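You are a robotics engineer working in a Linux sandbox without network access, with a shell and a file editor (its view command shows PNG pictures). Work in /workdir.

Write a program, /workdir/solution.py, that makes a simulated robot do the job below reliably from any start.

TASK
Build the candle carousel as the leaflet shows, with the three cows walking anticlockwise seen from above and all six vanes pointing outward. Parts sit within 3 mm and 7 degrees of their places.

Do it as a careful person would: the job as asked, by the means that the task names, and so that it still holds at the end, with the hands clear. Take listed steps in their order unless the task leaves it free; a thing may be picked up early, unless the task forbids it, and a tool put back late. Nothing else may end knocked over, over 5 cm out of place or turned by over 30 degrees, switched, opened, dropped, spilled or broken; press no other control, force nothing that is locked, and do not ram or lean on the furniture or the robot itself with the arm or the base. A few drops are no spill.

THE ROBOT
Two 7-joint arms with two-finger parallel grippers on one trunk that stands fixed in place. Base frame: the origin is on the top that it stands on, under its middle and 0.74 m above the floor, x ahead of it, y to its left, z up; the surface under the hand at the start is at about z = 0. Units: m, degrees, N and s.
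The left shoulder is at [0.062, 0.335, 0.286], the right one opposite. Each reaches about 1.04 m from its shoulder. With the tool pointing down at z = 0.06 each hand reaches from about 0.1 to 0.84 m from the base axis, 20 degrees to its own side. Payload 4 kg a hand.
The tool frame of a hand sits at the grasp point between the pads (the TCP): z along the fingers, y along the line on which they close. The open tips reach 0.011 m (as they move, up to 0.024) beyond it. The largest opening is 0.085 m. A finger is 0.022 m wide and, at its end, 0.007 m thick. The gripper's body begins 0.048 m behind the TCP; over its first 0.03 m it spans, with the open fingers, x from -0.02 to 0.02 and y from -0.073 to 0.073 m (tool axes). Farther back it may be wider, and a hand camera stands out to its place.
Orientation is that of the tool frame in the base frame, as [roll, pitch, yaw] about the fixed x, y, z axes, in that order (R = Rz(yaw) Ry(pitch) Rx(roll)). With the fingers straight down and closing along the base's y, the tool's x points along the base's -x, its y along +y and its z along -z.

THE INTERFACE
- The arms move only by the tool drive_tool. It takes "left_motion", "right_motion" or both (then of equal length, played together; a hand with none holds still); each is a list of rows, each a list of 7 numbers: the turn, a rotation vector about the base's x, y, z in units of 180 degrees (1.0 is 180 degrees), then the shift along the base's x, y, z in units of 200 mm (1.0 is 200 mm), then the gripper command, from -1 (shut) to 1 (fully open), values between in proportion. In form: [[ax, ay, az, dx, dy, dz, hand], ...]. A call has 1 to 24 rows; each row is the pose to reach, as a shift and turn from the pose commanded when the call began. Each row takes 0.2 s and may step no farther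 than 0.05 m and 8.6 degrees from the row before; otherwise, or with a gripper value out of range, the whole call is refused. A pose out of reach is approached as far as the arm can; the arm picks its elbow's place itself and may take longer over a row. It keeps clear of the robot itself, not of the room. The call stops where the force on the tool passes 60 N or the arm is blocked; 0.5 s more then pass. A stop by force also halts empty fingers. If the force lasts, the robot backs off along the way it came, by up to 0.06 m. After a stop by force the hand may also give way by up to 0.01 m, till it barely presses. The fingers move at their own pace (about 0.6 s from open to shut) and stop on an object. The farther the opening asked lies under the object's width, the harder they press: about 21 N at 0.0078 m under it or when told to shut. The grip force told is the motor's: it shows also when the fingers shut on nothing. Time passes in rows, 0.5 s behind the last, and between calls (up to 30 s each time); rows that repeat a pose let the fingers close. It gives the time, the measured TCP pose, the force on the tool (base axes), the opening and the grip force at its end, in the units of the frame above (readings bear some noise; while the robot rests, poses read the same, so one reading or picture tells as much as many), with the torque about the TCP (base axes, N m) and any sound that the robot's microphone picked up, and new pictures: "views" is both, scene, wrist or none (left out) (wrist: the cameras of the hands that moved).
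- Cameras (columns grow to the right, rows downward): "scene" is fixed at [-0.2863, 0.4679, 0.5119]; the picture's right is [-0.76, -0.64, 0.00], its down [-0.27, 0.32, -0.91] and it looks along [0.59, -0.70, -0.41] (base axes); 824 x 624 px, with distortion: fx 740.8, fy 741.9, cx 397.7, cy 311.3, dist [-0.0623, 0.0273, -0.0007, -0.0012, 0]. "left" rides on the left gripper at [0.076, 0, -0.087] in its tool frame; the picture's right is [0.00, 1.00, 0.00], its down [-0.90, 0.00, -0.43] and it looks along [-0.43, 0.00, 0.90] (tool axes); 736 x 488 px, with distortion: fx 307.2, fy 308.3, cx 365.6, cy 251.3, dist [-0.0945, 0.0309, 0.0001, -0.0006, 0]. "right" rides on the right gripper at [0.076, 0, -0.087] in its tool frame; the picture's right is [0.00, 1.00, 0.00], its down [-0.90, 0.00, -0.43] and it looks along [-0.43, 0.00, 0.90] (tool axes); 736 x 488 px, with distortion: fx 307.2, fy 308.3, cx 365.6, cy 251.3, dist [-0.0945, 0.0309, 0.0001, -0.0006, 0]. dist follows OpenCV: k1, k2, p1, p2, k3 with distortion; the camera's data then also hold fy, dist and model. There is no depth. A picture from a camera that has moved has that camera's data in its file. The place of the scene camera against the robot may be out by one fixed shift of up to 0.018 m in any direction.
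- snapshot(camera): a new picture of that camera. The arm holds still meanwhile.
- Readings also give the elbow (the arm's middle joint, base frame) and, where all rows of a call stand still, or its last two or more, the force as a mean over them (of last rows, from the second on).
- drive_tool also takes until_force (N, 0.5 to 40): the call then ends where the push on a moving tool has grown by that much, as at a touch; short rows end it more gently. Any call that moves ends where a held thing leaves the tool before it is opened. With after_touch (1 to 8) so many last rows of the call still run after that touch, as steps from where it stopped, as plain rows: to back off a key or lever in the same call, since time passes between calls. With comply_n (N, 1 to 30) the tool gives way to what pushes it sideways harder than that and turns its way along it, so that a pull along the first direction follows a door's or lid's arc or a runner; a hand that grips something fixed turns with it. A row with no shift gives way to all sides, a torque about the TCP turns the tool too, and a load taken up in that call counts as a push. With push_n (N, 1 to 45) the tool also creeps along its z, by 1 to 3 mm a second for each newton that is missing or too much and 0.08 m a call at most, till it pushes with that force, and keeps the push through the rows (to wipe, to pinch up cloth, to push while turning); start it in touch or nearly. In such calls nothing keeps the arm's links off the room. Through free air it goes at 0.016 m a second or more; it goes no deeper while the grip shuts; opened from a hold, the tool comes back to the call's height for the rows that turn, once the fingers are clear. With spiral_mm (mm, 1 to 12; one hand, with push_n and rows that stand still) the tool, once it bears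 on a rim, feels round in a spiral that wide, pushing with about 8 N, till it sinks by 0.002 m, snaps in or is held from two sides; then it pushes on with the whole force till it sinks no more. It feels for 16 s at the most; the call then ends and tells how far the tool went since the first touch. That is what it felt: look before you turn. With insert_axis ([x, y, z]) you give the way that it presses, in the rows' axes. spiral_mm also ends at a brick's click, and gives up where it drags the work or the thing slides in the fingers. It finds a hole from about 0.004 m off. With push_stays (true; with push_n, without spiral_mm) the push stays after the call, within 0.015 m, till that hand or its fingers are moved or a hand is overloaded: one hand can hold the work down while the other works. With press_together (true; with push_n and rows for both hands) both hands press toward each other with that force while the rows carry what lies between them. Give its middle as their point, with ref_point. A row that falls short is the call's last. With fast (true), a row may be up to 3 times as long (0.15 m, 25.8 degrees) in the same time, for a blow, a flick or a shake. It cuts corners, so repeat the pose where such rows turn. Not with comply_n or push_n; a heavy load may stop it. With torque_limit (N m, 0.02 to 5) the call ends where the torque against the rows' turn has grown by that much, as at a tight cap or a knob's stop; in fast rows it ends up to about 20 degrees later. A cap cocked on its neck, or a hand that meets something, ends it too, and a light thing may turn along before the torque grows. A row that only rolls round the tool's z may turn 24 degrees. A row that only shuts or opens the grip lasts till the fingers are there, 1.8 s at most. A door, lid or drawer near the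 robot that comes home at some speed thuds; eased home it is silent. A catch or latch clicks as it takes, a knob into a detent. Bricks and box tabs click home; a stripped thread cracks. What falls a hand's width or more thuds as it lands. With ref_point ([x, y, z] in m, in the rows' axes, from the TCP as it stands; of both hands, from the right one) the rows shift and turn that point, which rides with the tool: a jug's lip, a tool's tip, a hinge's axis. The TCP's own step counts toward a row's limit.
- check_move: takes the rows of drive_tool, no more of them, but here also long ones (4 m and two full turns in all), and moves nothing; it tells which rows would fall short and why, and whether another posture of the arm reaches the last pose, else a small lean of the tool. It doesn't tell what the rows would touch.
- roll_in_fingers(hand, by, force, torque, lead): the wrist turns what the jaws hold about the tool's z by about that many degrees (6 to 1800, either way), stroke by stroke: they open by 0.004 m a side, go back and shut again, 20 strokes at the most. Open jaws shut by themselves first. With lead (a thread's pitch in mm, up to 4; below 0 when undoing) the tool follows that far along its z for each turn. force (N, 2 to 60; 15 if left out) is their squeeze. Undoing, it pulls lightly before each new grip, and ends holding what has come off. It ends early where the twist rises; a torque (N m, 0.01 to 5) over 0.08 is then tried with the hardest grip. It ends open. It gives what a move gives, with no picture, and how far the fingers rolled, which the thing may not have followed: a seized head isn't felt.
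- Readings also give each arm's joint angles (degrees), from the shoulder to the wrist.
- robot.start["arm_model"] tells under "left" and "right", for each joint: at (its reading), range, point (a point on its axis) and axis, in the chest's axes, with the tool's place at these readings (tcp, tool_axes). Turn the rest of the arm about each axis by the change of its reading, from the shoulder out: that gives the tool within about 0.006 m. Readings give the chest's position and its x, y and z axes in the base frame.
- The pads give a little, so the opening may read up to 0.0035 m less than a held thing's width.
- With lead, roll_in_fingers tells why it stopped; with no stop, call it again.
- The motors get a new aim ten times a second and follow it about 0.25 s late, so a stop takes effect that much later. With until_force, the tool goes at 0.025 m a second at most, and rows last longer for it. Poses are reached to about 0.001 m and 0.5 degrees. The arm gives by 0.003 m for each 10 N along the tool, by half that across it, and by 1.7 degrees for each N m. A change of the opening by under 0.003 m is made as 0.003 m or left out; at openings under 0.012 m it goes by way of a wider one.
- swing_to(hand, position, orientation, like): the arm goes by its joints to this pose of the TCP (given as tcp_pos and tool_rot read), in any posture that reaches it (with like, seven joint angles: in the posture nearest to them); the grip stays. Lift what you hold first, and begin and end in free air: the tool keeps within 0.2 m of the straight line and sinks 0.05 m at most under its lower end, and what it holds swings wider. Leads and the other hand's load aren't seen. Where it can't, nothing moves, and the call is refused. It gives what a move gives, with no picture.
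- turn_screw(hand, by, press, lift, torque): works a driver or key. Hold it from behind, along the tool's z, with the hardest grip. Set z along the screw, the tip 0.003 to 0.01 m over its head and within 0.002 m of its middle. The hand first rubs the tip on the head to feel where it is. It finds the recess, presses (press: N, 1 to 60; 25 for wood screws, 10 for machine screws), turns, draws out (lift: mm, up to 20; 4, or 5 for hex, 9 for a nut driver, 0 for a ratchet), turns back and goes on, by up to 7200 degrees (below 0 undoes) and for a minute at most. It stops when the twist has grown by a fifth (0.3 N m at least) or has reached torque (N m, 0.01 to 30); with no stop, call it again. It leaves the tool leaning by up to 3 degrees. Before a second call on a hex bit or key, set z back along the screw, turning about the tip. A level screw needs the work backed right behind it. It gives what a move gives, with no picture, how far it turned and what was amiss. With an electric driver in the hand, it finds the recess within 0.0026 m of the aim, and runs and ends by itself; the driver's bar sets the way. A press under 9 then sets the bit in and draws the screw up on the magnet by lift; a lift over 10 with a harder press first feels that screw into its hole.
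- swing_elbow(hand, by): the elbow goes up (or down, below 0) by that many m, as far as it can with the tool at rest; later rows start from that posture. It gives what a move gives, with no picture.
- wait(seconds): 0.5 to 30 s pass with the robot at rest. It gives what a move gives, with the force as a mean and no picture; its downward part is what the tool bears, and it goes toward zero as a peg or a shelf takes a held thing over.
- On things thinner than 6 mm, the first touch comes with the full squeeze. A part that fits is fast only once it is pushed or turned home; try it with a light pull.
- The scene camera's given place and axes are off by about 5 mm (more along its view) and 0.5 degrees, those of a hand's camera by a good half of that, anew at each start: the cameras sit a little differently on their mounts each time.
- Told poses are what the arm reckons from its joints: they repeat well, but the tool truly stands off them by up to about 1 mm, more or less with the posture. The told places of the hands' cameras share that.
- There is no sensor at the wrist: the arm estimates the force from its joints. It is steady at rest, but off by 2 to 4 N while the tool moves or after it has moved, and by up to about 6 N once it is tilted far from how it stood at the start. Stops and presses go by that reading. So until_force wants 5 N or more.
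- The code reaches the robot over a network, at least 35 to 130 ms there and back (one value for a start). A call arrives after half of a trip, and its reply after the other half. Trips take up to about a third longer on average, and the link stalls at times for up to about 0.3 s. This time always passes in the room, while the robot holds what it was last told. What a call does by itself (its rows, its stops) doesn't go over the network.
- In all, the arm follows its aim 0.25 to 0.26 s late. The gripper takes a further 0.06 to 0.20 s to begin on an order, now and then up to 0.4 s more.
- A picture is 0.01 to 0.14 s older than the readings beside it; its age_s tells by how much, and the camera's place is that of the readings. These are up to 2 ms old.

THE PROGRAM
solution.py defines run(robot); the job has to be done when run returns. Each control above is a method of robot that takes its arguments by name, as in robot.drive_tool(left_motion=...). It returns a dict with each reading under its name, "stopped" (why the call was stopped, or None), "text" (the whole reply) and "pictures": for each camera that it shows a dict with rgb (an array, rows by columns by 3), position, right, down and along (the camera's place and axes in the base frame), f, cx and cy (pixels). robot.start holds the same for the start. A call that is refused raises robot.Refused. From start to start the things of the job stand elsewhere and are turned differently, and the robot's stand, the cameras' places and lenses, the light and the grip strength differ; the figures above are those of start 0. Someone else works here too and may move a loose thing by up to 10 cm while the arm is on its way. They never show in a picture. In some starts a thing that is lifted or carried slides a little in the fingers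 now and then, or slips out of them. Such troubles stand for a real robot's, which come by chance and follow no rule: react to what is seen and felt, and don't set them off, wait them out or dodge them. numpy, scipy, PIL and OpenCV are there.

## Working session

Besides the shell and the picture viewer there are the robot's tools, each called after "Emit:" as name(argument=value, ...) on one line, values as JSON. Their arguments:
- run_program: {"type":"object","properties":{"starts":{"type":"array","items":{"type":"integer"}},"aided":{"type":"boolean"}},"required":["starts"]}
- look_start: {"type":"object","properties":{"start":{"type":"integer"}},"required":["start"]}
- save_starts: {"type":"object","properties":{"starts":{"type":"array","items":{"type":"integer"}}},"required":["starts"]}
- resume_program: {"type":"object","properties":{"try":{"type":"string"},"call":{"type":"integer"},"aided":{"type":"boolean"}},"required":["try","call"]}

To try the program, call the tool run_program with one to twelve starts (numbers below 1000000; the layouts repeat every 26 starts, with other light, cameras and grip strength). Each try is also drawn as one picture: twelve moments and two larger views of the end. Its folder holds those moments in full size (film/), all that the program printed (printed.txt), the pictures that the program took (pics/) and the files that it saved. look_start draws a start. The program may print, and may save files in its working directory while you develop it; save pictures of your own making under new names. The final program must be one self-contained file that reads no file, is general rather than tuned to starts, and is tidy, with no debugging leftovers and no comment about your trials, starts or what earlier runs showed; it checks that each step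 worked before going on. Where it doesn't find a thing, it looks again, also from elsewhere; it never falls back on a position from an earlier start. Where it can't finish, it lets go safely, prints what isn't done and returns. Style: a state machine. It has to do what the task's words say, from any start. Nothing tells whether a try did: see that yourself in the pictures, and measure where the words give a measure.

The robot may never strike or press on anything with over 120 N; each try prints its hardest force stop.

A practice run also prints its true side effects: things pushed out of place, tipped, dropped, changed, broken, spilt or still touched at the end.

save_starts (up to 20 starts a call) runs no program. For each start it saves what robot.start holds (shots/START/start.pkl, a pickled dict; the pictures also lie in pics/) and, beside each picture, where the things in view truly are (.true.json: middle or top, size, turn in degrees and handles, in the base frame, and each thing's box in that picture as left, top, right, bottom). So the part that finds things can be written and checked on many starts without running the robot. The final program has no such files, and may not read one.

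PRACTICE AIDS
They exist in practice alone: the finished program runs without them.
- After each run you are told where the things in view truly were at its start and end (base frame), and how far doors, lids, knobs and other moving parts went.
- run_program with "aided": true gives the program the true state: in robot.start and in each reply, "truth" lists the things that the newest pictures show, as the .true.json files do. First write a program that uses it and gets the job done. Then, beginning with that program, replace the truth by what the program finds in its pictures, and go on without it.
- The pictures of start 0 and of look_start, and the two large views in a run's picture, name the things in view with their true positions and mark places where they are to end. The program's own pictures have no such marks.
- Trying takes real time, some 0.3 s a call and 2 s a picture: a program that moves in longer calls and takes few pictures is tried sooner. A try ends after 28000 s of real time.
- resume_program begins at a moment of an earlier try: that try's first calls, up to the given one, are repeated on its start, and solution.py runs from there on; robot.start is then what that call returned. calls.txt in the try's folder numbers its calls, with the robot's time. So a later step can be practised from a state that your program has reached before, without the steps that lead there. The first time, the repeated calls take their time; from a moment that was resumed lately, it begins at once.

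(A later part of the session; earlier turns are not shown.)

View /workdir/tmp/m.png

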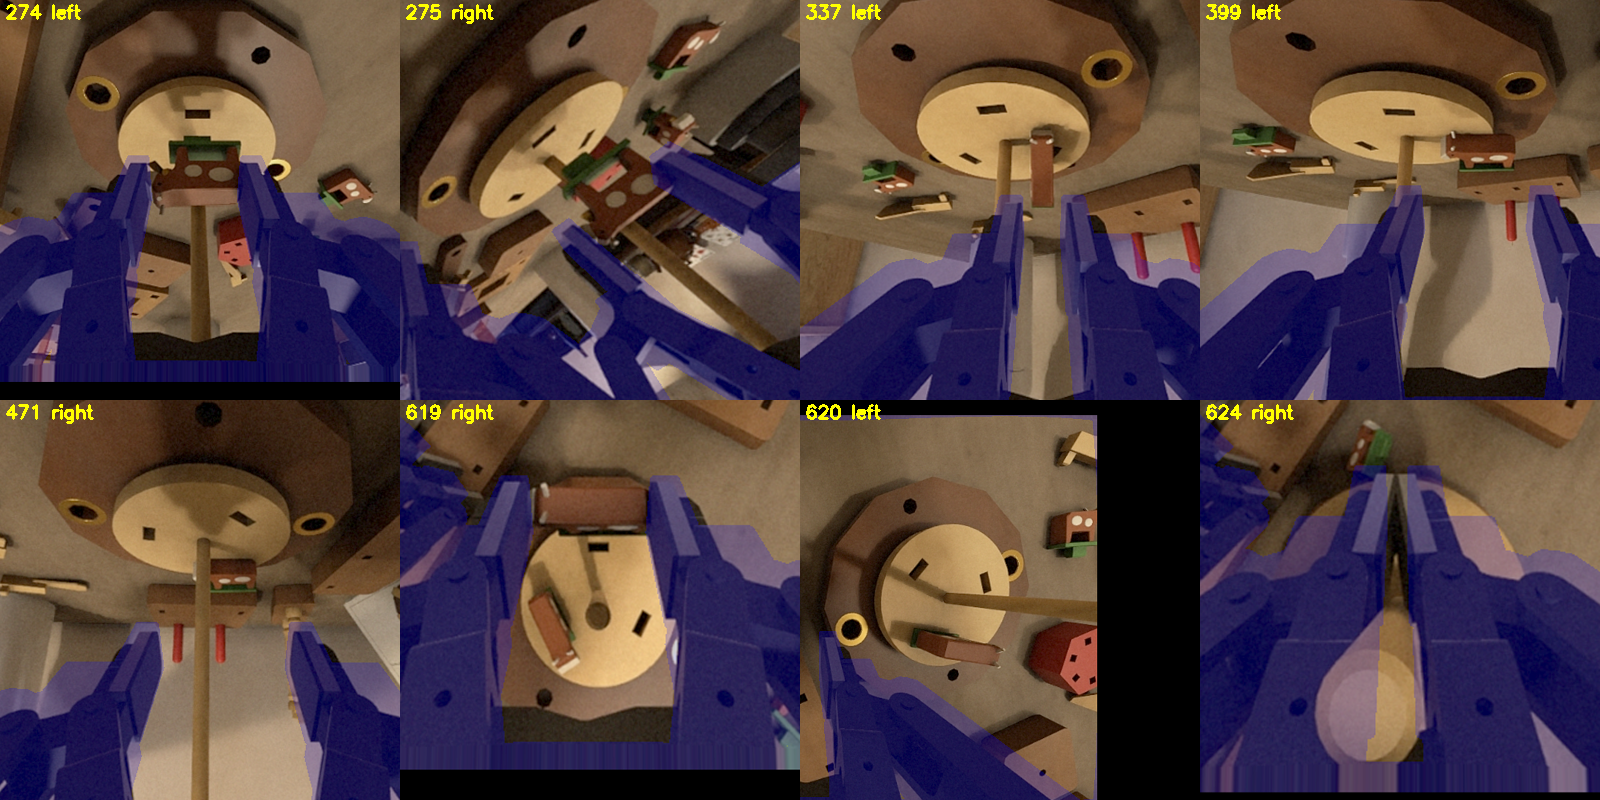

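```bash
cd /workdir && F='s/^\[\([0-9]*\) [0-9]*s [0-9]*r\]/\1/'; grep -h "DROPS" runs/027_start*/log.txt | cut -d']' -f2- | tr '\n' ' '; echo; echo == 244; grep -v "r\]    fine\|CHOOSE\|EXAMINE\|RECOVER" runs/027_start244/log.txt | sed "$F" | grep -B6 -A3 "TROUBLE the platter" | cut -c1-220; echo == 253;  grep -v "CHOOSE\|EXAMINE" runs/027_start253/log.txt | sed "$F" | grep -B9 -A16 "REFUSED" | cut -c1-260; echo == sent; for s in 236 248 254; do grep -v "r\]    fine\|CHOOSE\|EXAMINE\|RECOVER" runs/027_start$s/log.txt | sed "$F" | grep -B2 -A1 "TROUBLE the right arm" | cut -c1-420; done
```

```text
 DROPS ['candle', 'vane', 'cow']  DROPS ['platter', 'candle', 'hub']  DROPS ['crossbar', 'vane', 'cow']  DROPS ['pillar', 'hub', 'vane']  DROPS ['vane', 'candle', 'platter']  DROPS ['candle', 'pillar', 'cow']  DROPS ['candle', 'vane', 'pillar']  DROPS ['platter', 'hub', 'pillar']  DROPS ['candle', 'pillar', 'hub']  DROPS ['pillar', 'candle', 'cow']  DROPS ['cow', 'vane', 'candle']  DROPS ['crossbar', 'vane', 'hub'] 
== 244
74   sight vane (-1.2 3.5 -3.7 / -76.0 -5.4 -2.4) s0.52/c0.83 s0.48/c0.76 s0.52/c0.82 s0.86/c0.86
74 PICK left platter at [298.35 -26.74  93.93] up[-0.15 -0.25  0.96] cost 0.69 w8 o22 z[ 0.  0. -1.] x[-0.5  -0.87  0.  ] tip[  0.   0. 100.]
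78   sight platter (0.3 -0.7 0.5 / -0.1 -0.2 0.0) s0.91/c0.97
83   measure 1 platter (-0.6 -0.3 -0.1 / -0.3 0.1 -0.1) s0.86/c0.91
83 CARRY seat 0 cost 0.25 w8 o22 z[ 0.  0. -1.] x[-0.5  -0.87 -0.  ] tip[ 0.12 -0.54 99.85]
90   measure 2 platter (0.0 0.0 0.0 / 0.0 0.0 0.0) s0.86/c0.91 parent (0.0 0.0 0.0 / 0.0 0.0 0.0) s0.87 | off (0.0 -0.3 31.6 / 0.0 -0.0 -0.2) s0.87/c0.82+0.20 s0.87/c0.82+0.21
90 TROUBLE the platter cannot be made out
92   measure 1 platter (0.2 0.6 0.0 / 0.8 -0.6 0.1) s0.81/c0.84
92 CARRY seat 0 cost 0.17 w8 o22 z[-0.01 -0.01 -1.  ] x[-0.5  -0.87  0.02] tip[  0.6    0.6  100.03]
99   measure 2 platter (0.0 0.0 0.0 / 0.0 0.0 0.0) s0.81/c0.84 parent (0.0 0.0 0.0 / 0.0 0.0 0.0) s0.87 | off (0.3 0.3 31.6 / 0.8 -0.6 -0.0) s0.88/c0.83+0.19 s0.88/c0.84+0.20
99 TROUBLE the platter cannot be made out
101   measure 1 platter (0.2 0.3 -0.5 / 0.8 -0.6 0.0) s0.81/c0.86
101 CARRY seat 0 cost 0.30 w8 o22 z[-0.02 -0.03 -1.  ] x[-0.5  -0.87  0.03] tip[  1.39   1.67 100.54]
110   measure 2 platter (0.0 0.0 0.0 / 0.0 0.0 0.0) s0.81/c0.86 parent (0.0 0.0 0.0 / 0.0 0.0 0.0) s0.87 | off (-0.0 -0.8 31.8 / -0.2 0.1 -0.2) s0.89/c0.88+0.24 s0.89/c0.88+0.23
110 TROUBLE the platter cannot be made out
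112   measure 1 platter (0.0 0.4 0.0 / -0.1 0.1 0.1) s0.82/c0.87
112 LAY_DOWN 
117   measure 1 platter (-0.4 -0.6 -0.3 / -0.1 0.4 0.2) s0.81/c0.89
== 253
199   measure 1 cow (0.5 -0.5 1.3 / 0.5 -3.5 1.1) s0.71/c0.66
199 PASS_ON cost 5.22 w12 o26 z[-0.71  0.   -0.71] x[-0.71  0.    0.71] tip[-6.12  0.   17.88]
207   measure 2 cow (1.0 -0.2 2.0 / 4.4 0.5 -1.2) s0.74/c0.63
210   measure 2 cow (0.5 -0.1 0.2 / -0.1 0.3 0.3) s0.76/c0.62
215   measure 1 cow (-3.2 -0.7 1.8 / -0.1 9.3 -0.1) s0.76/c-0.34
215 CARRY seat 1 cost 1.78 w12 o16 z[-0.58  0.   -0.81] x[-0.81 -0.    0.58] tip[-4.98  0.38 15.68]
227   measure 2 cow (-1.0 -0.6 0.4 / -0.9 1.8 -0.9) s0.66/c-0.35 parent (0.1 0.2 0.8 / -0.1 -0.2 0.1) s0.93 | off (-1.7 -1.1 138.1 / -0.7 1.9 -1.1)
229 INSERT 
231   measure 2 cow (3.9 0.2 -1.5 / 2.0 -9.6 -2.6) s0.65/c-0.04 parent (-0.3 0.4 -0.1 / 0.1 0.1 -0.1) s0.95 | off (3.9 -0.2 15.6 / 1.9 -9.4 -2.5)
231   REFUSED drive_tool {'right_motion': [[-0.0522132880796273, -0.011261565519039873, 0.013813644292800187, -0.008944600462881536, 0.010382238971427815, -0.007473136938307978, -1.0], [-0.0522132880796273, -0.011261565519039873, 0.013813644292800187, -0.00894
231 TROUBLE drive_tool was refused: row 1 steps farther than a row can; nothing moved
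231 RECOVER 
234   measure 1 cow (-3.0 -0.2 2.2 / 0.8 8.2 1.8) s0.47/c-0.37 s0.47/c-0.37 s0.47/c0.49
234 PASS_ON cost 9.20 w35 o49 z[ 0.   -0.97  0.26] x[0.   0.26 0.97] tip[-3.3  -2.9   2.18]
244   measure 2 cow (2.3 0.5 -2.8 / -1.9 -8.8 -2.0) s0.68/c0.22
247   measure 2 cow (0.6 0.9 -0.8 / 0.5 0.3 0.5) s0.72/c0.23
252   measure 1 cow (0.9 0.2 2.0 / -0.6 -3.9 3.6) s0.75/c0.91
252 PASS_ON cost 5.09 w12 o26 z[-0.71  0.   -0.71] x[-0.71  0.    0.71] tip[-6.12  0.   17.88]
257   measure 2 cow (-0.0 -0.1 0.5 / -0.2 0.0 1.2) s0.75/c0.81
260   measure 2 cow (-0.9 -0.7 0.1 / 0.7 0.2 -0.8) s0.74/c0.84
265   measure 1 cow (-6.3 -6.4 -0.1 / -3.8 12.7 -25.9) s0.63/c0.56
265 PASS_ON cost 9.17 w35 o49 z[ 0.   -0.87  0.5 ] x[0.   0.5  0.87] tip[-3.3 -2.6  2.9]
269   measure 2 cow (0.0 0.0 0.0 / 0.0 0.0 0.0) s0.63/c0.56 s0.45/c0.46 s0.49/c0.43
269 TROUBLE the cow cannot be made out
269 RECOVER 
271   measure 1 cow (-3.3 -5.0 -18.2 / -0.7 -1.0 -26.6) s0.54/c0.54 s0.37/c0.67 s0.54/c0.54
271 LAY_DOWN 
277   measure 1 cow (0.0 0.0 0.0 / 0.0 0.0 0.0) s0.54/c0.54 s0.36/c0.77 s0.33/c0.75
290 SURVEY 
332 PICK left cow at [221.91  13.1   20.19] up[ 0.01 -0.02  1.  ] cost 1.16 w42 o56 z[ 0.    0.26 -0.97] x[ 0.   -0.97 -0.26] tip[ 2.35 -3.28 15.01]
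336   sight cow (-0.3 -0.1 1.7 / 0.9 0.1 -0.6) s0.82/c0.71 s0.54/c0.29
341   measure 1 cow (-1.0 -0.3 -0.3 / -0.4 -0.3 0.5) s0.79/c0.65
341 CARRY seat 2 cost 0.45 w42 o56 z[-0.    0.26 -0.96] x[-0.01 -0.96 -0.26] tip[ 3.45 -3.53 15.44]
341   REFUSED swing_to {'hand': 'left', 'position': [0.2895786788344157, -0.10472981731939568, 0.15025282926442385], 'like': [46.10370656706123, 23.269451082314156, -17.621213831811882, 125.13829183608833, -91.41996353740997, -3.566621833097533, -59.9305673981
352   measure 2 cow (0.4 1.2 -0.2 / 0.4 -0.2 -0.1) s0.71/c0.28 parent (-0.3 1.0 0.2 / 0.0 0.2 -0.1) s0.90 | off (0.9 1.7 28.6 / 0.6 -0.2 -0.2)
353 INSERT 
355   measure 2 cow (-0.4 -0.5 0.0 / -0.1 0.1 0.2) s0.73/c0.25 parent (-0.1 -0.1 0.0 / -0.1 -0.0 0.0) s0.89 | off (0.2 -0.2 16.9 / 0.1 0.3 -0.0)
358    fine 2 cow (0.2 0.3 0.0 / 0.2 -0.1 -0.0) s0.72/c0.00 parent (0.0 0.0 -0.0 / 0.1 -0.0 -0.0) s0.89 | off (0.2 -0.0 13.5 / -0.0 -0.3 -0.1)
371   ENTER cow 0 [0. 0. 0.] IN (-0.3 0.1 0.3 / 0.1 -0.3 -0.1)
371 SQUARE_UP 
371 RELEASE 
375   measure 2 cow (0.2 0.1 0.4 / -0.1 -0.1 -0.4) s0.76/c0.63 parent (-0.2 -0.2 0.1 / 0.1 0.1 -0.2) s0.89 | off (-0.3 0.1 0.6 / 0.1 -0.4 -0.3)
375 PICK right cow at [ 417.47 -479.71   21.83] up[0.   0.01 1.  ] cost 11.30 w12 o18 z[ 0.26  0.   -0.97] x[0.97 0.   0.26] tip[-8.05  0.   15.81]
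385   sight cow (-0.4 -0.3 1.4 / -0.1 -2.7 1.1) s0.76/c0.75 s0.78/c0.56
391   measure 1 cow (5.3 -0.9 2.1 / 0.1 -6.4 0.8) s0.74/c-0.62
391 PASS_ON cost 9.13 w14 o28 z[-0.87  0.    0.5 ] x[-0.5   0.   -0.87] tip[-5.6  0.   2.9]
400   measure 2 cow (-5.0 0.5 -2.4 / 0.1 8.6 0.4) s0.75/c0.53
403   measure 2 cow (-0.8 0.1 2.4 / 1.6 3.1 -0.2) s0.78/c0.44
408   measure 1 cow (2.7 -0.5 -4.7 / -0.2 -3.8 -0.2) s0.73/c0.20
408 PASS_ON cost 4.17 w42 o56 z[ 0.    0.26 -0.97] x[ 0.   -0.97 -0.26] tip[ 2.35  1.55 16.3 ]
--
495   sight cow (0.9 1.2 -8.9 / 7.2 -0.9 -4.8) s0.84/c0.92 s0.66/c0.36
495 PICK right cow at [ 367.29 -246.2     8.  ] up[-0.11  0.98 -0.14] cost 6.45 w35 o41 z[ 0.   -0.97 -0.26] x[ 0.   -0.26  0.97] tip[-3.3   1.33 -5.49]
501   sight cow (-0.6 -1.6 1.4 / -6.8 0.8 5.7) s0.78/c0.32 s0.52/c-0.08
506   measure 1 cow (-0.8 0.8 0.5 / 0.3 0.3 0.6) s0.75/c0.74
506 PASS_ON cost 4.06 w42 o56 z[ 0.    0.26 -0.97] x[ 0.   -0.97 -0.26] tip[ 2.35 -3.28 15.01]
513   measure 2 cow (0.6 0.6 0.3 / 0.5 0.4 -0.2) s0.71/c0.62
516   measure 2 cow (0.0 -1.8 0.0 / -1.1 -0.0 -0.2) s0.70/c0.71
521   measure 1 cow (-0.2 0.0 0.1 / 1.8 -0.2 0.8) s0.76/c0.54
521 CARRY seat 3 cost 0.69 w42 o56 z[-0.    0.23 -0.97] x[-0.02 -0.97 -0.23] tip[ 2.61 -2.78 14.94]
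534   REFUSED swing_to {'hand': 'right', 'position': [0.38811214522605875, -0.2126486041718031, 0.10803656401540995], 'like': [149.97056223291477, -39.44344648632313, 130.64761051559452, 113.80454366092769, 16.161416167177332, 49.63433783700543, 82.16348101377
535   REFUSED swing_to {'hand': 'right', 'position': [0.38811214522605875, -0.2126486041718031, 0.10803656401540995], 'like': [149.97056223291477, -39.44344648632313, 130.64761051559452, 113.80454366092769, 16.161416167177332, 49.63433783700543, 82.16348101377
536   REFUSED swing_to {'hand': 'right', 'position': [0.38811214522605875, -0.2126486041718031, 0.10803656401540995], 'like': [149.97056223291477, -39.44344648632313, 130.64761051559452, 113.80454366092769, 16.161416167177332, 49.63433783700543, 82.16348101377
537   REFUSED swing_to {'hand': 'right', 'position': [0.38811214522605875, -0.2126486041718031, 0.10803656401540995], 'like': [149.97056223291477, -39.44344648632313, 130.64761051559452, 113.80454366092769, 16.161416167177332, 49.63433783700543, 82.16348101377
540   measure 2 cow (0.8 0.6 6.2 / 2.2 -0.7 -0.8) s0.74/c0.51 parent (-1.9 0.7 -0.1 / -0.0 0.2 -0.3) s0.89 | off (3.0 0.4 34.6 / 2.4 -0.5 -0.7)
541 INSERT 
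543   measure 2 cow (0.0 -0.7 0.4 / -0.6 0.1 -0.2) s0.76/c0.49 parent (-0.1 -0.3 -0.0 / 0.0 0.0 -0.0) s0.87 | off (-0.3 -0.2 17.2 / -0.5 0.1 -0.2)
546    fine 2 cow (0.1 0.3 0.0 / 0.1 -0.0 0.0) s0.71/c0.00 parent (0.1 0.2 0.2 / -0.0 -0.1 0.2) s0.86 | off (0.2 0.1 12.8 / 0.1 -0.0 -0.0)
559   ENTER cow 0 [0. 0. 0.] IN (0.6 -0.4 0.7 / 0.3 -0.1 -0.1)
559 SQUARE_UP 
559 RELEASE 
563   measure 2 cow (0.2 0.1 0.0 / -0.4 -0.8 0.2) s0.78/c0.61 parent (0.2 -0.2 0.2 / -0.0 0.1 0.4) s0.87 | off (0.3 -0.2 0.4 / -0.1 -1.0 -0.2)
563 PICK right pillar at [ 429.57 -335.98   82.96] up[0. 0. 1.] cost 0.86 w18 o32 z[ 0.  0. -1.] x[ 0.87 -0.5   0.  ] tip[ 0.  0. 95.]
570   sight pillar (0.1 -0.5 0.2 / 0.1 -0.0 -0.2) s0.80/c0.73
575   measure 1 pillar (0.2 0.4 -0.3 / 0.4 -0.2 0.2) s0.83/c0.31
575 CARRY seat 5 cost 0.44 w18 o32 z[-0.   -0.01 -1.  ] x[ 0.87 -0.5   0.  ] tip[ 0.1   0.26 95.05]
577 DROP pillar right [280.16 -99.09 127.24]
579 TROUBLE the pillar slipped in the right hand
579 RECOVER 
581 SURVEY 
--
690   sight hub (-0.0 -0.8 1.1 / -0.2 -0.1 -0.1) s0.93/c0.86 s0.91/c0.86
695   measure 1 hub (-1.7 0.2 0.5 / -0.0 0.8 -0.1) s0.91/c0.90
695 LAY_DOWN 
698   measure 1 hub (0.1 -0.1 0.0 / -0.1 -0.0 0.0) s0.92/c0.90
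708   sight hub (1.2 -0.3 -0.6 / -0.0 -0.6 -0.0) s0.89/c0.92 s0.85/c0.94
708 PICK left pillar at [ 116.51 -129.42    9.42] up[1.   0.   0.01] cost 5.33 w14 o28 z[-1.  0. -0.] x[-0.  0.  1.] tip[-4.   0.  57.5]
712   sight pillar (0.7 -0.2 -0.5 / -0.1 -0.5 -0.5) s0.78/c0.92
717   measure 1 pillar (0.3 -0.0 -0.2 / 0.1 -0.3 0.2) s0.73/c0.83
717 PASS_ON cost 3.75 w18 o32 z[ 0.17  0.04 -0.98] x[-0.95 -0.25 -0.17] tip[ 1.68  0.45 95.15]
719   REFUSED swing_to {'hand': 'left', 'position': [0.3237832393318294, 0.07311609303498634, 0.13392617549280017], 'like': [-11.949047698469709, 39.58229939132583, -19.52863200856834, 128.3671933471054, 117.28678822927301, -47.2509539074637, -44.1381175678184
726   measure 2 pillar (0.3 -0.1 0.2 / -0.0 0.5 0.2) s0.77/c0.67
729   measure 2 pillar (-1.1 -0.6 0.3 / 0.0 0.1 0.4) s0.79/c0.59
734   measure 1 pillar (-0.8 0.1 0.8 / -0.1 -0.0 -0.3) s0.72/c0.08
734 CARRY seat 4 cost 0.41 w18 o32 z[ 0.17  0.05 -0.99] x[-0.95 -0.26 -0.17] tip[ 1.88  0.09 94.49]
737   REFUSED swing_to {'hand': 'right', 'position': [0.24430289182657575, -0.2486555341135396, 0.226830143655522], 'like': [-41.91155008505281, 0.004551009017235389, -68.65468461171135, 123.83573454724618, 3.917521494079204, 65.38099610743672, 17.662337070204
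747   measure 2 pillar (0.0 0.5 0.2 / 0.1 -0.2 -0.4) s0.84/c0.69 parent (0.3 0.7 -0.2 / -0.0 -0.1 0.1) s0.85 | off (0.0 -0.8 61.1 / -0.1 -0.0 -0.4)
748 INSERT 
750   measure 2 pillar (0.2 0.1 0.0 / -0.1 0.0 -0.8) s0.83/c0.65 parent (0.0 -0.0 -0.0 / -0.0 -0.0 -0.0) s0.85 | off (0.4 0.3 19.1 / 0.3 -0.1 -0.7)
753    fine 2 pillar (-0.1 -0.1 0.2 / 0.0 0.1 -0.1) s0.83/c0.00 parent (-0.1 0.0 -0.0 / -0.0 0.0 0.0) s0.85 | off (-0.0 -0.7 15.0 / -0.1 0.0 -0.3)
756    fine 2 pillar (0.0 -0.0 -0.1 / 0.0 -0.0 -0.1) s0.84/c0.00 parent (0.2 0.1 -0.2 / 0.0 -0.0 -0.0) s0.84 | off (0.2 0.2 14.9 / -0.1 0.0 -0.4)
771   ENTER pillar 0 [0. 0. 0.] IN (-0.2 0.0 0.3 / -0.1 -0.0 -0.4)
771 RELEASE 
775   measure 2 pillar (-0.2 -0.2 0.0 / -0.2 0.1 -0.8) s0.84/c0.84 parent (-0.0 -0.0 -0.0 / 0.0 0.0 0.0) s0.84 | off (-0.4 0.1 0.3 / -0.1 0.2 -1.2)
775 PICK right candle at [ 338.33 -397.99   45.31] up[-0.01  0.01  1.  ] cost 0.93 w14 o28 z[ 0.  0. -1.] x[ 0.87 -0.5   0.  ] tip[ 0.  0. 26.]
784   sight candle (0.1 -0.7 0.2 / -0.5 -0.2 -0.1) s0.73/c0.56 s0.64/c0.67
789   measure 1 candle (-0.5 0.3 -0.1 / 1.0 0.2 0.2) s0.80/c0.37
789 CARRY seat 6 cost 0.46 w14 o28 z[ 0.   -0.01 -1.  ] x[ 0.86 -0.5   0.01] tip[ 0.06  0.26 26.3 ]
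795   measure 2 candle (0.0 -1.0 1.9 / 0.3 0.6 0.1) s0.86/c0.62 parent (0.2 -0.5 0.3 / -0.1 -0.0 -0.0) s0.86 | off (-0.1 1.3 43.1 / -0.4 0.1 -0.1)
796 INSERT 
798   measure 2 candle (0.4 0.1 0.3 / -0.0 -0.1 0.5) s0.76/c0.63 parent (-0.0 -0.0 0.2 / -0.1 0.0 0.0) s0.84 | off (0.3 0.3 20.1 / 0.1 -0.1 0.3)
801    fine 2 candle (0.0 -0.3 0.1 / 0.1 0.3 -0.0) s0.77/c0.00 parent (0.0 0.2 -0.0 / -0.1 -0.0 0.0) s0.84 | off (-0.1 -0.1 16.2 / -0.1 -0.2 0.3)
--
1208 PASS_ON cost 8.50 w2 o16 z[-1.  0.  0.] x[-0.   -0.88 -0.47] tip[55.   0.  10.2]
1215   measure 2 vane (-0.8 -0.5 -1.4 / 0.9 3.0 1.1) s0.81/c0.52
1218   measure 2 vane (0.8 -0.1 -0.8 / 0.3 -0.2 -0.1) s0.82/c0.45
1223   measure 1 vane (0.7 -0.3 0.9 / -0.5 0.6 -0.4) s0.81/c0.83
1223 PASS_ON cost 4.85 w10 o16 z[ 0.  0. -1.] x[1. 0. 0.] tip[9.25 0.   3.25]
1233   measure 2 vane (-0.4 0.0 0.2 / 0.6 0.5 -0.9) s0.79/c0.92
1236   measure 2 vane (0.4 -1.4 -0.3 / 0.3 -0.7 1.2) s0.81/c0.89
1241   measure 1 vane (-0.6 0.3 -0.1 / -1.0 0.7 -0.4) s0.81/c0.82
1241 CARRY seat 11 cost 1.00 w10 o16 z[ 0.01  0.02 -1.  ] x[1.   0.01 0.01] tip[9.76 0.14 3.57]
1242   REFUSED swing_to {'hand': 'right', 'position': [0.4787387569674807, 0.0011981676285608422, 0.2437403309987024], 'like': [-16.067219971563294, 29.462083905492428, -65.6577460514666, 116.86251424368643, 70.23152555623786, 18.956987267904836, 4.44402556224
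1243   REFUSED swing_to {'hand': 'right', 'position': [0.4787387569674807, 0.0011981676285608422, 0.2437403309987024], 'like': [-16.067219971563294, 29.462083905492428, -65.6577460514666, 116.86251424368643, 70.23152555623786, 18.956987267904836, 4.44402556224
1245   REFUSED swing_to {'hand': 'right', 'position': [0.2589882749204719, -0.15436921365304837, 0.26374134456436504], 'like': [-37.33443994312658, 21.92416781098485, -98.81549210293318, 115.2250284873729, 22.1630511124757, 71.01397453580968, 82.08805112449183
1253   measure 2 vane (-0.3 0.8 0.2 / 0.6 -0.5 0.3) s0.83/c0.84 parent (0.6 0.7 0.0 / -0.1 0.2 0.1) s0.86 | off (-1.4 0.2 38.8 / 0.6 -0.6 0.4)
1254 INSERT 
1256   measure 2 vane (0.0 0.5 -0.0 / 0.1 0.0 0.0) s0.85/c0.82 parent (0.1 0.0 -0.2 / -0.0 0.0 0.1) s0.89 | off (0.1 0.5 17.0 / -0.0 0.2 -0.1)
1259    fine 2 vane (-0.3 0.0 0.3 / -0.2 0.1 -0.0) s0.83/c0.00 parent (-0.2 -0.1 0.0 / 0.2 -0.2 0.0) s0.88 | off (-0.0 0.4 12.3 / -0.0 0.4 -0.1)
1262    fine 2 vane (0.2 -0.2 -0.2 / 0.1 -0.0 -0.1) s0.85/c0.00 parent (0.2 -0.1 -0.1 / -0.0 0.1 -0.1) s0.88 | off (-0.5 -0.0 12.3 / 0.1 -0.2 -0.1)
1265    fine 2 vane (0.0 0.2 0.0 / 0.0 0.1 0.1) s0.83/c0.00 parent (-0.1 0.2 0.0 / -0.0 -0.1 0.0) s0.90 | off (-0.3 0.1 13.1 / 0.2 -0.1 -0.0)
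1279   ENTER vane 0 [0. 0. 0.] IN (-0.3 -0.1 -0.5 / 0.1 0.1 -0.0)
1279 SQUARE_UP 
1279 RELEASE 
1283   measure 2 vane (1.5 0.1 0.4 / 0.0 5.7 0.1) s0.87/c0.82 parent (-0.2 -0.4 0.2 / -2.2 1.5 -0.1) s0.85 | off (0.4 0.1 0.7 / -0.1 3.1 0.1)
1283 PICK left vane at [438.56 185.74  11.33] up[ 0.1  -0.96  0.27] cost 6.88 w2 o16 z[-0.26  0.85  0.45] x[0.97 0.23 0.12] tip[56.55 -5.12  7.48]
1290   sight vane (-0.3 -0.1 -1.0 / -0.5 -0.2 0.7) s0.86/c0.50 s0.51/c0.39 s0.50/c0.29
1295   measure 1 vane (0.3 0.6 -0.2 / -0.5 -0.5 -0.7) s0.68/c0.49
1295 PASS_ON cost 5.15 w10 o16 z[ 0.  0. -1.] x[-1.  0.  0.] tip[9.25 0.   3.25]
1302   measure 2 vane (-1.0 2.8 2.3 / 0.3 1.8 -2.0) s0.82/c0.85
1305   measure 2 vane (-0.4 0.4 2.4 / -0.0 0.8 0.3) s0.81/c0.84
--
1333    fine 2 vane (0.1 -0.1 -0.1 / -0.1 -0.1 -0.0) s0.84/c0.00 parent (0.0 -0.0 -0.0 / -0.1 0.1 -0.0) s0.92 | off (0.4 -0.2 12.8 / -0.1 -0.2 0.3)
1347   ENTER vane 0 [0. 0. 0.] IN (-0.4 0.5 -1.0 / -0.1 -0.2 0.3)
1347 SQUARE_UP 
1347 RELEASE 
1351   measure 2 vane (1.5 -0.6 0.7 / 0.4 6.0 -1.0) s0.86/c0.65 parent (-0.3 0.3 0.0 / 2.3 1.1 -0.4) s0.91 | off (0.4 0.3 0.5 / 0.1 3.3 -0.4)
1351 PICK right vane at [446.63 102.62   9.64] up[ 0.    0.32 -0.95] cost 9.92 w10 o24 z[-0.  0.  1.] x[-1.  0. -0.] tip[6.25 0.   6.75]
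1358   sight vane (0.6 -0.0 0.5 / -0.3 0.4 0.0) s0.81/c0.97 s0.72/c0.90 s0.72/c0.91
1363   measure 1 vane (-0.2 0.3 -0.1 / 0.9 1.1 -2.0) s0.73/c0.81
1363 PASS_ON cost 8.47 w2 o16 z[-1.  0.  0.] x[-0.   -0.88 -0.47] tip[55.   0.  10.2]
1364   REFUSED swing_to {'hand': 'right', 'position': [0.3200352226952884, 0.14419574021479042, 0.16452271293490617], 'like': [45.31187868968062, 28.460783116603356, 0.19672706181722796, 118.83491027273581, 88.79871050909075, -28.819210736670897, 125.424721725
1370   measure 2 vane (-0.9 -0.3 -1.1 / -1.1 -1.6 1.4) s0.83/c0.52
1373   measure 2 vane (0.6 0.2 1.1 / -0.0 -0.2 0.2) s0.83/c0.50
1378   measure 1 vane (0.2 -0.3 -0.3 / 0.2 -0.7 0.7) s0.84/c0.94
1378 PASS_ON cost 4.94 w10 o16 z[ 0.  0. -1.] x[1. 0. 0.] tip[9.25 0.   3.25]
1389   measure 2 vane (-0.4 -1.0 1.8 / 0.0 0.4 0.5) s0.79/c0.91
1392   measure 2 vane (-0.6 -1.1 0.1 / 0.1 -0.0 -0.1) s0.82/c0.87
1397   measure 1 vane (0.1 0.2 0.5 / 0.3 0.2 -0.5) s0.82/c0.82
1397 CARRY seat 13 cost 1.27 w10 o16 z[ 0.01 -0.   -1.  ] x[1.   0.01 0.  ] tip[9.07 0.12 2.28]
1398   REFUSED swing_to {'hand': 'right', 'position': [0.5246148229467417, -0.061602668521201276, 0.2514009986913386], 'like': [-13.576686384389, 20.99547974075239, -49.29573732436722, 117.73630943012851, 59.03788857662552, 10.543724537507986, -98.927620728832
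1408   measure 2 vane (0.3 -0.3 -0.4 / -0.6 -0.1 0.4) s0.81/c0.69 parent (-0.5 0.1 -0.1 / 0.3 0.1 -0.4) s0.82 | off (1.1 -0.5 37.9 / -0.4 0.0 0.6)
1409 INSERT 
1411   measure 2 vane (-0.3 0.2 0.5 / -0.1 -0.1 -0.1) s0.81/c0.63 parent (0.3 0.1 -0.1 / 0.1 0.1 0.1) s0.89 | off (0.8 -0.3 16.8 / 0.0 -0.1 -0.1)
1414    fine 2 vane (0.2 0.1 -0.3 / -0.0 0.0 0.0) s0.81/c0.00 parent (-0.1 -0.2 -0.1 / -0.0 -0.0 0.0) s0.86 | off (-0.3 0.1 12.6 / -0.0 -0.1 -0.1)
1417    fine 2 vane (0.0 0.1 -0.1 / 0.0 -0.0 -0.1) s0.81/c0.00 parent (-0.0 -0.0 -0.0 / -0.1 -0.0 0.0) s0.87 | off (-0.3 0.1 12.8 / -0.1 -0.1 -0.1)
1420    fine 2 vane (-0.0 -0.2 -0.1 / -0.0 0.0 -0.1) s0.82/c0.00 parent (0.0 0.2 0.1 / -0.1 -0.1 0.1) s0.86 | off (0.6 0.3 12.5 / -0.2 -0.2 -0.3)
1423    fine 2 vane (0.2 0.0 0.0 / 0.1 0.0 0.1) s0.80/c0.00 parent (-0.0 -0.0 -0.0 / 0.1 -0.1 -0.0) s0.86 | off (0.6 0.3 12.7 / -0.1 -0.3 -0.2)
1426    fine 2 vane (-0.1 -0.1 0.1 / -0.0 -0.0 -0.0) s0.81/c0.00 parent (0.1 0.1 -0.1 / 0.1 0.2 -0.1) s0.88 | off (-0.2 0.6 12.8 / -0.1 -0.1 -0.1)
1433   ENTER vane 0 [0. 0. 0.] rim (-0.0 0.1 13.3 / -0.1 -0.1 -0.1)
1435   measure 2 vane (0.2 0.3 -0.1 / -0.1 0.0 -0.0) s0.81/c0.62 parent (-0.1 -0.3 0.3 / -0.3 -1.3 0.4) s0.85 | off (-0.7 -0.0 13.4 / -0.4 -1.3 -0.5)
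1438    fine 2 vane (-0.0 -0.1 -0.0 / 0.2 0.1 -0.0) s0.84/c0.00 parent (0.1 -0.0 -0.2 / -0.1 -0.0 0.0) s0.85 | off (0.3 -0.1 13.1 / -0.1 0.2 -0.1)
1451   ENTER vane 0 [0. 0. 0.] IN (-0.4 0.2 -0.4 / -0.1 0.3 -0.1)
1451 SQUARE_UP 
1451 RELEASE 
1455   measure 2 vane (1.2 -0.2 0.5 / 0.1 4.3 1.0) s0.86/c0.85 parent (0.3 0.1 -0.4 / -0.1 -1.3 0.5) s0.87 | off (0.4 -0.0 0.9 / 0.0 3.3 0.4)
1455 SURVEY 
== sent
1974   REFUSED swing_to {'hand': 'right', 'position': [0.19278988587682777, -0.24975241672005227, 0.2549238829529137], 'like': [114.22789455158663, 39.490840163318445, 148.38501476514713, 133.5558037616012, -24.020004237816824, 86.87877379819788, 138.58723898224585], 'orientation': [-179.99978510594542, -6.530079233749213, 94.9443127712937]} swing_to was refused: it found no way there; nothing moved [array([-10.3, -1
1975   REFUSED swing_to {'hand': 'right', 'position': [0.19278988587682777, -0.24975241672005227, 0.2549238829529137], 'like': [114.22789455158663, 39.490840163318445, 148.38501476514713, 133.5558037616012, -24.020004237816824, 86.87877379819788, 138.58723898224585], 'orientation': [-179.99978510594542, -6.530079233749213, 94.9443127712937]} swing_to was refused: it found no way there; nothing moved [array([-10.3, -1
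1976 TROUBLE the right arm did not get where it was sent
1976 SURVEY 
1581   REFUSED swing_to {'hand': 'right', 'position': [0.19278991948447205, -0.24975239712112718, 0.25492389884142863], 'like': [114.27946282646433, 39.502053762183216, 148.4182001207074, 133.56005814830013, -24.013612559677508, 86.89277135993264, 138.55456940222766], 'orientation': [-179.99978921094956, -6.530079560481794, 94.9443141752805]} swing_to was refused: it found no way there; nothing moved [array([-10.4, -
1582   REFUSED swing_to {'hand': 'right', 'position': [0.19278991948447205, -0.24975239712112718, 0.25492389884142863], 'like': [114.27946282646433, 39.502053762183216, 148.4182001207074, 133.56005814830013, -24.013612559677508, 86.89277135993264, 138.55456940222766], 'orientation': [-179.99978921094956, -6.530079560481794, 94.9443141752805]} swing_to was refused: it found no way there; nothing moved [array([-10.4, -
1583 TROUBLE the right arm did not get where it was sent
1583 SURVEY 
1167 PASS_ON cost 5.28 w10 o16 z[ 0.  0. -1.] x[1. 0. 0.] tip[9.25 0.   3.25]
1171   STOPPED swing_to stopped (right hand): the held thing left the tool; the commanded pose is now the measured one [104.70833541445592, 20.631413771184786, 44.918760629579, 128.92572987057702, -89.71490881230308, 7.417244342996406, -71.48239831843632] [array([-23.1,  32.8,   0.3, 131.3, -49.7,  68.9,  70.5]), array([102.6,  23. ,  43.9, 126.5, -89.9,   8.4, -71.9])]
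1171 TROUBLE the right arm did not get where it was sent
1173   measure 1 vane (-1.5 -6.0 -3.0 / 0.0 -4.0 7.0) s0.78/c0.84
```

```bash
cd /workdir && F='s/^\[\([0-9]*\) [0-9]*s [0-9]*r\]/\1/'; echo == 246; grep -v "r\]    fine\|CHOOSE\|EXAMINE\|RECOVER\|SURVEY" runs/027_start246/log.txt | sed "$F" | awk '/DROP candle/{f=1} /PICK .* crossbar/{f=0} f' | cut -c1-170 | head -70;  grep -v "r\]    fine\|CHOOSE\|EXAMINE\|RECOVER\|SURVEY" runs/027_start246/log.txt | sed "$F" | grep -B3 -A3 "instead of 54" | cut -c1-170
```

```text
== 246
625 DROP candle right [213.23  50.79 237.31]
627 TROUBLE the candle slipped in the right hand
680 PICK left candle at [ 226.48 -318.55   45.61] up[-0.01  0.    1.  ] cost 1.27 w14 o28 z[ 0.  0. -1.] x[ 0.87 -0.5   0.  ] tip[ 0.  0. 26.]
686   sight candle (-0.4 -0.7 0.4 / 0.2 0.5 -0.0) s0.78/c0.63 s0.68/c0.63
691   measure 1 candle (0.5 -0.3 -0.2 / 0.1 0.2 0.0) s0.80/c0.35
691 CARRY seat 7 cost 0.43 w14 o28 z[-0. -0. -1.] x[ 0.87 -0.5   0.  ] tip[-0.26  0.18 25.86]
698   measure 2 candle (0.2 -0.5 1.3 / -1.1 -0.0 0.5) s0.79/c0.65 parent (-1.0 0.3 -0.1 / 0.1 0.1 -0.1) s0.80 | off (0.3 -0.6 43.4 / -0.6 1.0 0.4)
699 INSERT 
701   measure 2 candle (-0.2 0.3 0.0 / 1.7 1.0 -0.2) s0.77/c0.45 parent (0.3 -0.2 -0.2 / -0.0 0.0 0.0) s0.76 | off (-0.7 0.4 20.0 / 1.9 -0.9 -0.4)
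732   ENTER candle 0 [0. 0. 0.] IN (-0.7 0.1 1.2 / 0.0 -0.2 -0.1)
732 RELEASE 
736   measure 2 candle (-0.1 0.3 -1.9 / 0.0 0.4 -0.5) s0.77/c0.58 parent (-0.1 0.2 0.3 / -0.1 -0.0 -0.1) s0.83 | off (-0.3 0.2 -1.0 / 0.4 -0.0 -0.6)
736 DRAG right candle at [168.4   66.14   2.09] way [22.98 19.28  0.  ] cost 14.66 z[-0.31 -0.   -0.95]
743   sight candle (1.9 1.1 1.6 / -0.2 2.3 -0.7) s0.77/c0.89 s0.76/c0.90
752   sight candle (11.0 -4.4 6.8 / 2.9 -14.1 -9.9) s0.65/c0.69 s0.67/c0.60
752 PICK right candle at [183.09  85.12  10.45] up[ 0.97  0.   -0.26] cost 4.20 w14 o28 z[-0.97  0.    0.26] x[-0.26  0.   -0.97] tip[-5.86  0.   -2.57]
755   sight candle (-1.1 0.4 -0.3 / 1.4 1.2 -0.1) s0.58/c0.56 s0.64/c0.64
758 TROUBLE the right hand shut to 0 mm instead of 14
816 DRAG right candle at [178.95  91.41   0.7 ] way [ 28.19 -10.26   0.  ] cost 15.15 z[ 0. -0. -1.]
821   sight candle (0.0 0.0 0.0 / 0.0 0.0 0.0) s0.50/c0.84 s0.55/c0.85
821 TROUBLE the candle is not where it was expected
881 DRAG right candle at [178.55  91.62   2.51] way [ 15.   -25.98   0.  ] cost 15.07 z[ 0.  0. -1.]
887   sight candle (0.0 0.0 0.0 / 0.0 0.0 0.0) s0.36/c0.02 s0.47/c-0.09
887 TROUBLE the candle is not where it was expected
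938 DRAG right candle at [180.12  91.17   3.11] way [ 28.19 -10.26   0.  ] cost 15.22 z[ 0. -0. -1.]
944   sight candle (2.3 1.7 1.5 / 0.4 -1.1 0.2) s0.58/c0.81 s0.63/c0.86
953   sight candle (3.4 -7.2 -3.4 / -1.8 -5.0 -2.6) s0.68/c0.74 s0.72/c0.74
953 PICK right candle at [208.49  86.11   6.63] up[ 1.   -0.   -0.09] cost 15.20 w14 o28 z[-1.  0. -0.] x[ 0.  0. -1.] tip[-4.  0. 29.]
956   sight candle (-2.1 -0.5 -0.3 / 1.4 1.6 0.4) s0.57/c0.89 s0.60/c0.90
956 DRAG right candle at [208.47  87.22   5.13] way [-15.   -25.98   0.  ] cost 7.42 z[-0.53  0.   -0.85]
960   sight candle (0.0 0.0 0.0 / 0.0 0.0 0.0) s0.48/c0.68 s0.47/c0.75
960 TROUBLE the candle is not where it was expected
1014 DRAG right candle at [204.89  87.28   2.28] way [23.49 -8.55  0.  ] cost 18.86 z[-0.37  0.37 -0.85]
1021   sight candle (-1.1 0.1 0.0 / -0.2 -1.8 -1.3) s0.59/c0.24 s0.61/c0.29
1025   STOPPED drive_tool stopped in row 4 (right hand): the force on the tool changed by as much as was asked; the commanded pose now lies on the row's line, as far alon
1027   sight candle (-9.8 2.2 1.2 / -1.1 6.6 -22.1) s0.78/c0.51 s0.73/c0.54
1027 TROUBLE no candle can be reached
1078 DRAG right candle at [209.21  86.2    2.82] way [ 12.5  -21.65   0.  ] cost 17.39 z[ 0. -0. -1.]
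1084   sight candle (0.6 -0.4 1.6 / 1.1 -1.1 -0.2) s0.65/c0.85 s0.61/c0.87
1092   sight candle (1.7 4.1 2.3 / -0.1 -1.5 2.7) s0.79/c0.89 s0.81/c0.90
1092 PICK right candle at [218.04  70.88   4.09] up[ 1.    0.   -0.06] cost 6.49 w14 o28 z[-1.  0. -0.] x[ 0.  0. -1.] tip[-3.  0. -4.]
1095   sight candle (-2.4 0.6 0.2 / -0.2 5.6 0.2) s0.77/c0.89 s0.76/c0.89
1095 DRAG right candle at [218.19  71.53   3.75] way [30.  0.  0.] cost 14.60 z[ 0. -0. -1.]
1098   sight candle (0.7 -1.7 -3.6 / -1.0 0.1 0.6) s0.68/c0.90 s0.65/c0.93
1107   sight candle (-0.8 -2.9 5.1 / -0.4 -2.6 -4.7) s0.79/c0.88 s0.76/c0.90
1107 DRAG right candle at [245.18  68.26   2.85] way [ -5.21 -29.54   0.  ] cost 13.45 z[ 0.  0. -1.]
1109   sight candle (0.1 0.6 -0.8 / -0.1 -0.8 -0.1) s0.74/c0.82 s0.69/c0.84
1118   sight candle (8.8 3.6 5.2 / 7.0 -27.5 -5.9) s0.77/c0.87 s0.75/c0.78
1118 PICK right candle at [239.16  42.04   1.48] up[ 0.87 -0.   -0.48] cost 4.14 w14 o28 z[-0.87  0.    0.5 ] x[0.5  0.   0.87] tip[-4.33  0.    2.5 ]
1121   sight candle (-1.5 4.6 45.5 / 173.6 0.4 -0.3) s0.60/c0.84 s0.74/c0.93
1121 PICK right candle at [237.89  44.64  -1.36] up[0.88 0.   0.48] cost 4.71 w14 o28 z[-0.77  0.   -0.64] x[ 0.64  0.   -0.77] tip[ 0.96  0.   30.32]
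1124   sight candle (0.0 0.0 0.0 / 0.0 0.0 0.0) s0.45/c0.88 s0.47/c0.90
1124 TROUBLE the candle is not where it was expected
1179 DRAG right candle at [235.2   43.83   2.63] way [  5.21 -29.54   0.  ] cost 13.74 z[ 0.  0. -1.]
1185   sight candle (0.3 -0.2 -4.4 / -0.2 1.5 -0.7) s0.71/c0.84 s0.67/c0.79
1185 PICK right candle at [239.25  42.24   3.7 ] up[ 1.    0.   -0.02] cost 7.41 w14 o28 z[-1.  0. -0.] x[-0.  0.  1.] tip[-3.  0. -7.]
1188   sight candle (-3.9 1.3 2.9 / -1.8 2.8 -0.6) s0.60/c0.90 s0.62/c0.88
1188 DRAG right candle at [237.27  45.06   0.82] way [  5.21 -29.54   0.  ] cost 13.52 z[ 0.  0. -1.]
1191   sight candle (1.1 -2.1 -2.6 / 0.9 0.7 -0.1) s0.71/c0.79 s0.70/c0.84
1200   sight candle (8.3 3.6 15.4 / 13.6 -31.1 2.3) s0.74/c0.86 s0.73/c0.84
1200 PICK right candle at [232.46  15.28   0.18] up[ 0.88 -0.   -0.47] cost 4.50 w14 o28 z[-0.97  0.    0.26] x[0.26 0.   0.97] tip[-5.86  0.   -2.57]
1203   sight candle (6.0 5.9 39.0 / 169.5 2.2 -18.6) s0.62/c0.78 s0.73/c0.86
1203 DRAG right candle at [234.48  17.48   2.8 ] way [89.27 32.49  0.  ] cost 7.69 z[-0.22 -0.22 -0.95]
1207   sight candle (-1.9 4.5 -2.5 / 6.1 1.1 0.3) s0.62/c0.92 s0.65/c0.92
1216   sight candle (0.0 0.0 0.0 / 0.0 0.0 0.0) s0.23/c-0.95 s0.23/c-0.96
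1216 TROUBLE the candle is not where it was expected
1271 DRAG right candle at [241.11  52.53   1.84] way [ -5.21 -29.54   0.  ] cost 13.61 z[ 0. -0. -1.]
1277   sight candle (3.5 -0.7 40.8 / 179.5 0.9 -5.9) s0.70/c0.70 s0.74/c0.81
1277 PICK right candle at [242.44  51.22   4.02] up[ 1.   -0.   -0.02] cost 7.00 w14 o28 z[-1.  0. -0.] x[-0.  0.  1.] tip[-3.  0. -0.]
1280   sight candle (-0.5 -1.2 -1.9 / 0.1 5.0 0.2) s0.83/c0.87 s0.86/c0.87
1544   measure 2 crossbar (-0.4 -0.7 0.3 / 0.4 0.0 -0.1) s0.87/c0.20 parent (0.0 0.2 0.2 / -0.0 -0.0 -0.0) s0.85 | off (-0.2 0.4 -0.0 / -0.7 -0.0 0.1)
1544 PICK left hub at [  88.78 -125.78   14.53] up[-0.    0.01  1.  ] cost 0.44 w54 o68 z[ 0.  0. -1.] x[0.87 0.5  0.  ] tip[-0.  -0.  14.5]
1550   sight hub (-0.4 -1.1 -1.0 / -0.0 0.2 0.0) s0.91/c0.88 s0.89/c0.89
1553 TROUBLE the left hand shut to 0 mm instead of 54
1613 PICK left hub at [103.45 -32.87  14.93] up[0.   0.01 1.  ] cost 0.68 w54 o68 z[-0.22 -0.13 -0.97] x[ 0.84  0.48 -0.26] tip[ 0.45  0.26 14.43]
1617   sight hub (0.3 -0.9 -1.1 / -0.0 0.0 -0.1) s0.91/c0.88 s0.88/c0.88
1622   measure 1 hub (-0.0 -0.6 -0.1 / -0.2 -0.1 0.0) s0.91/c0.90
```

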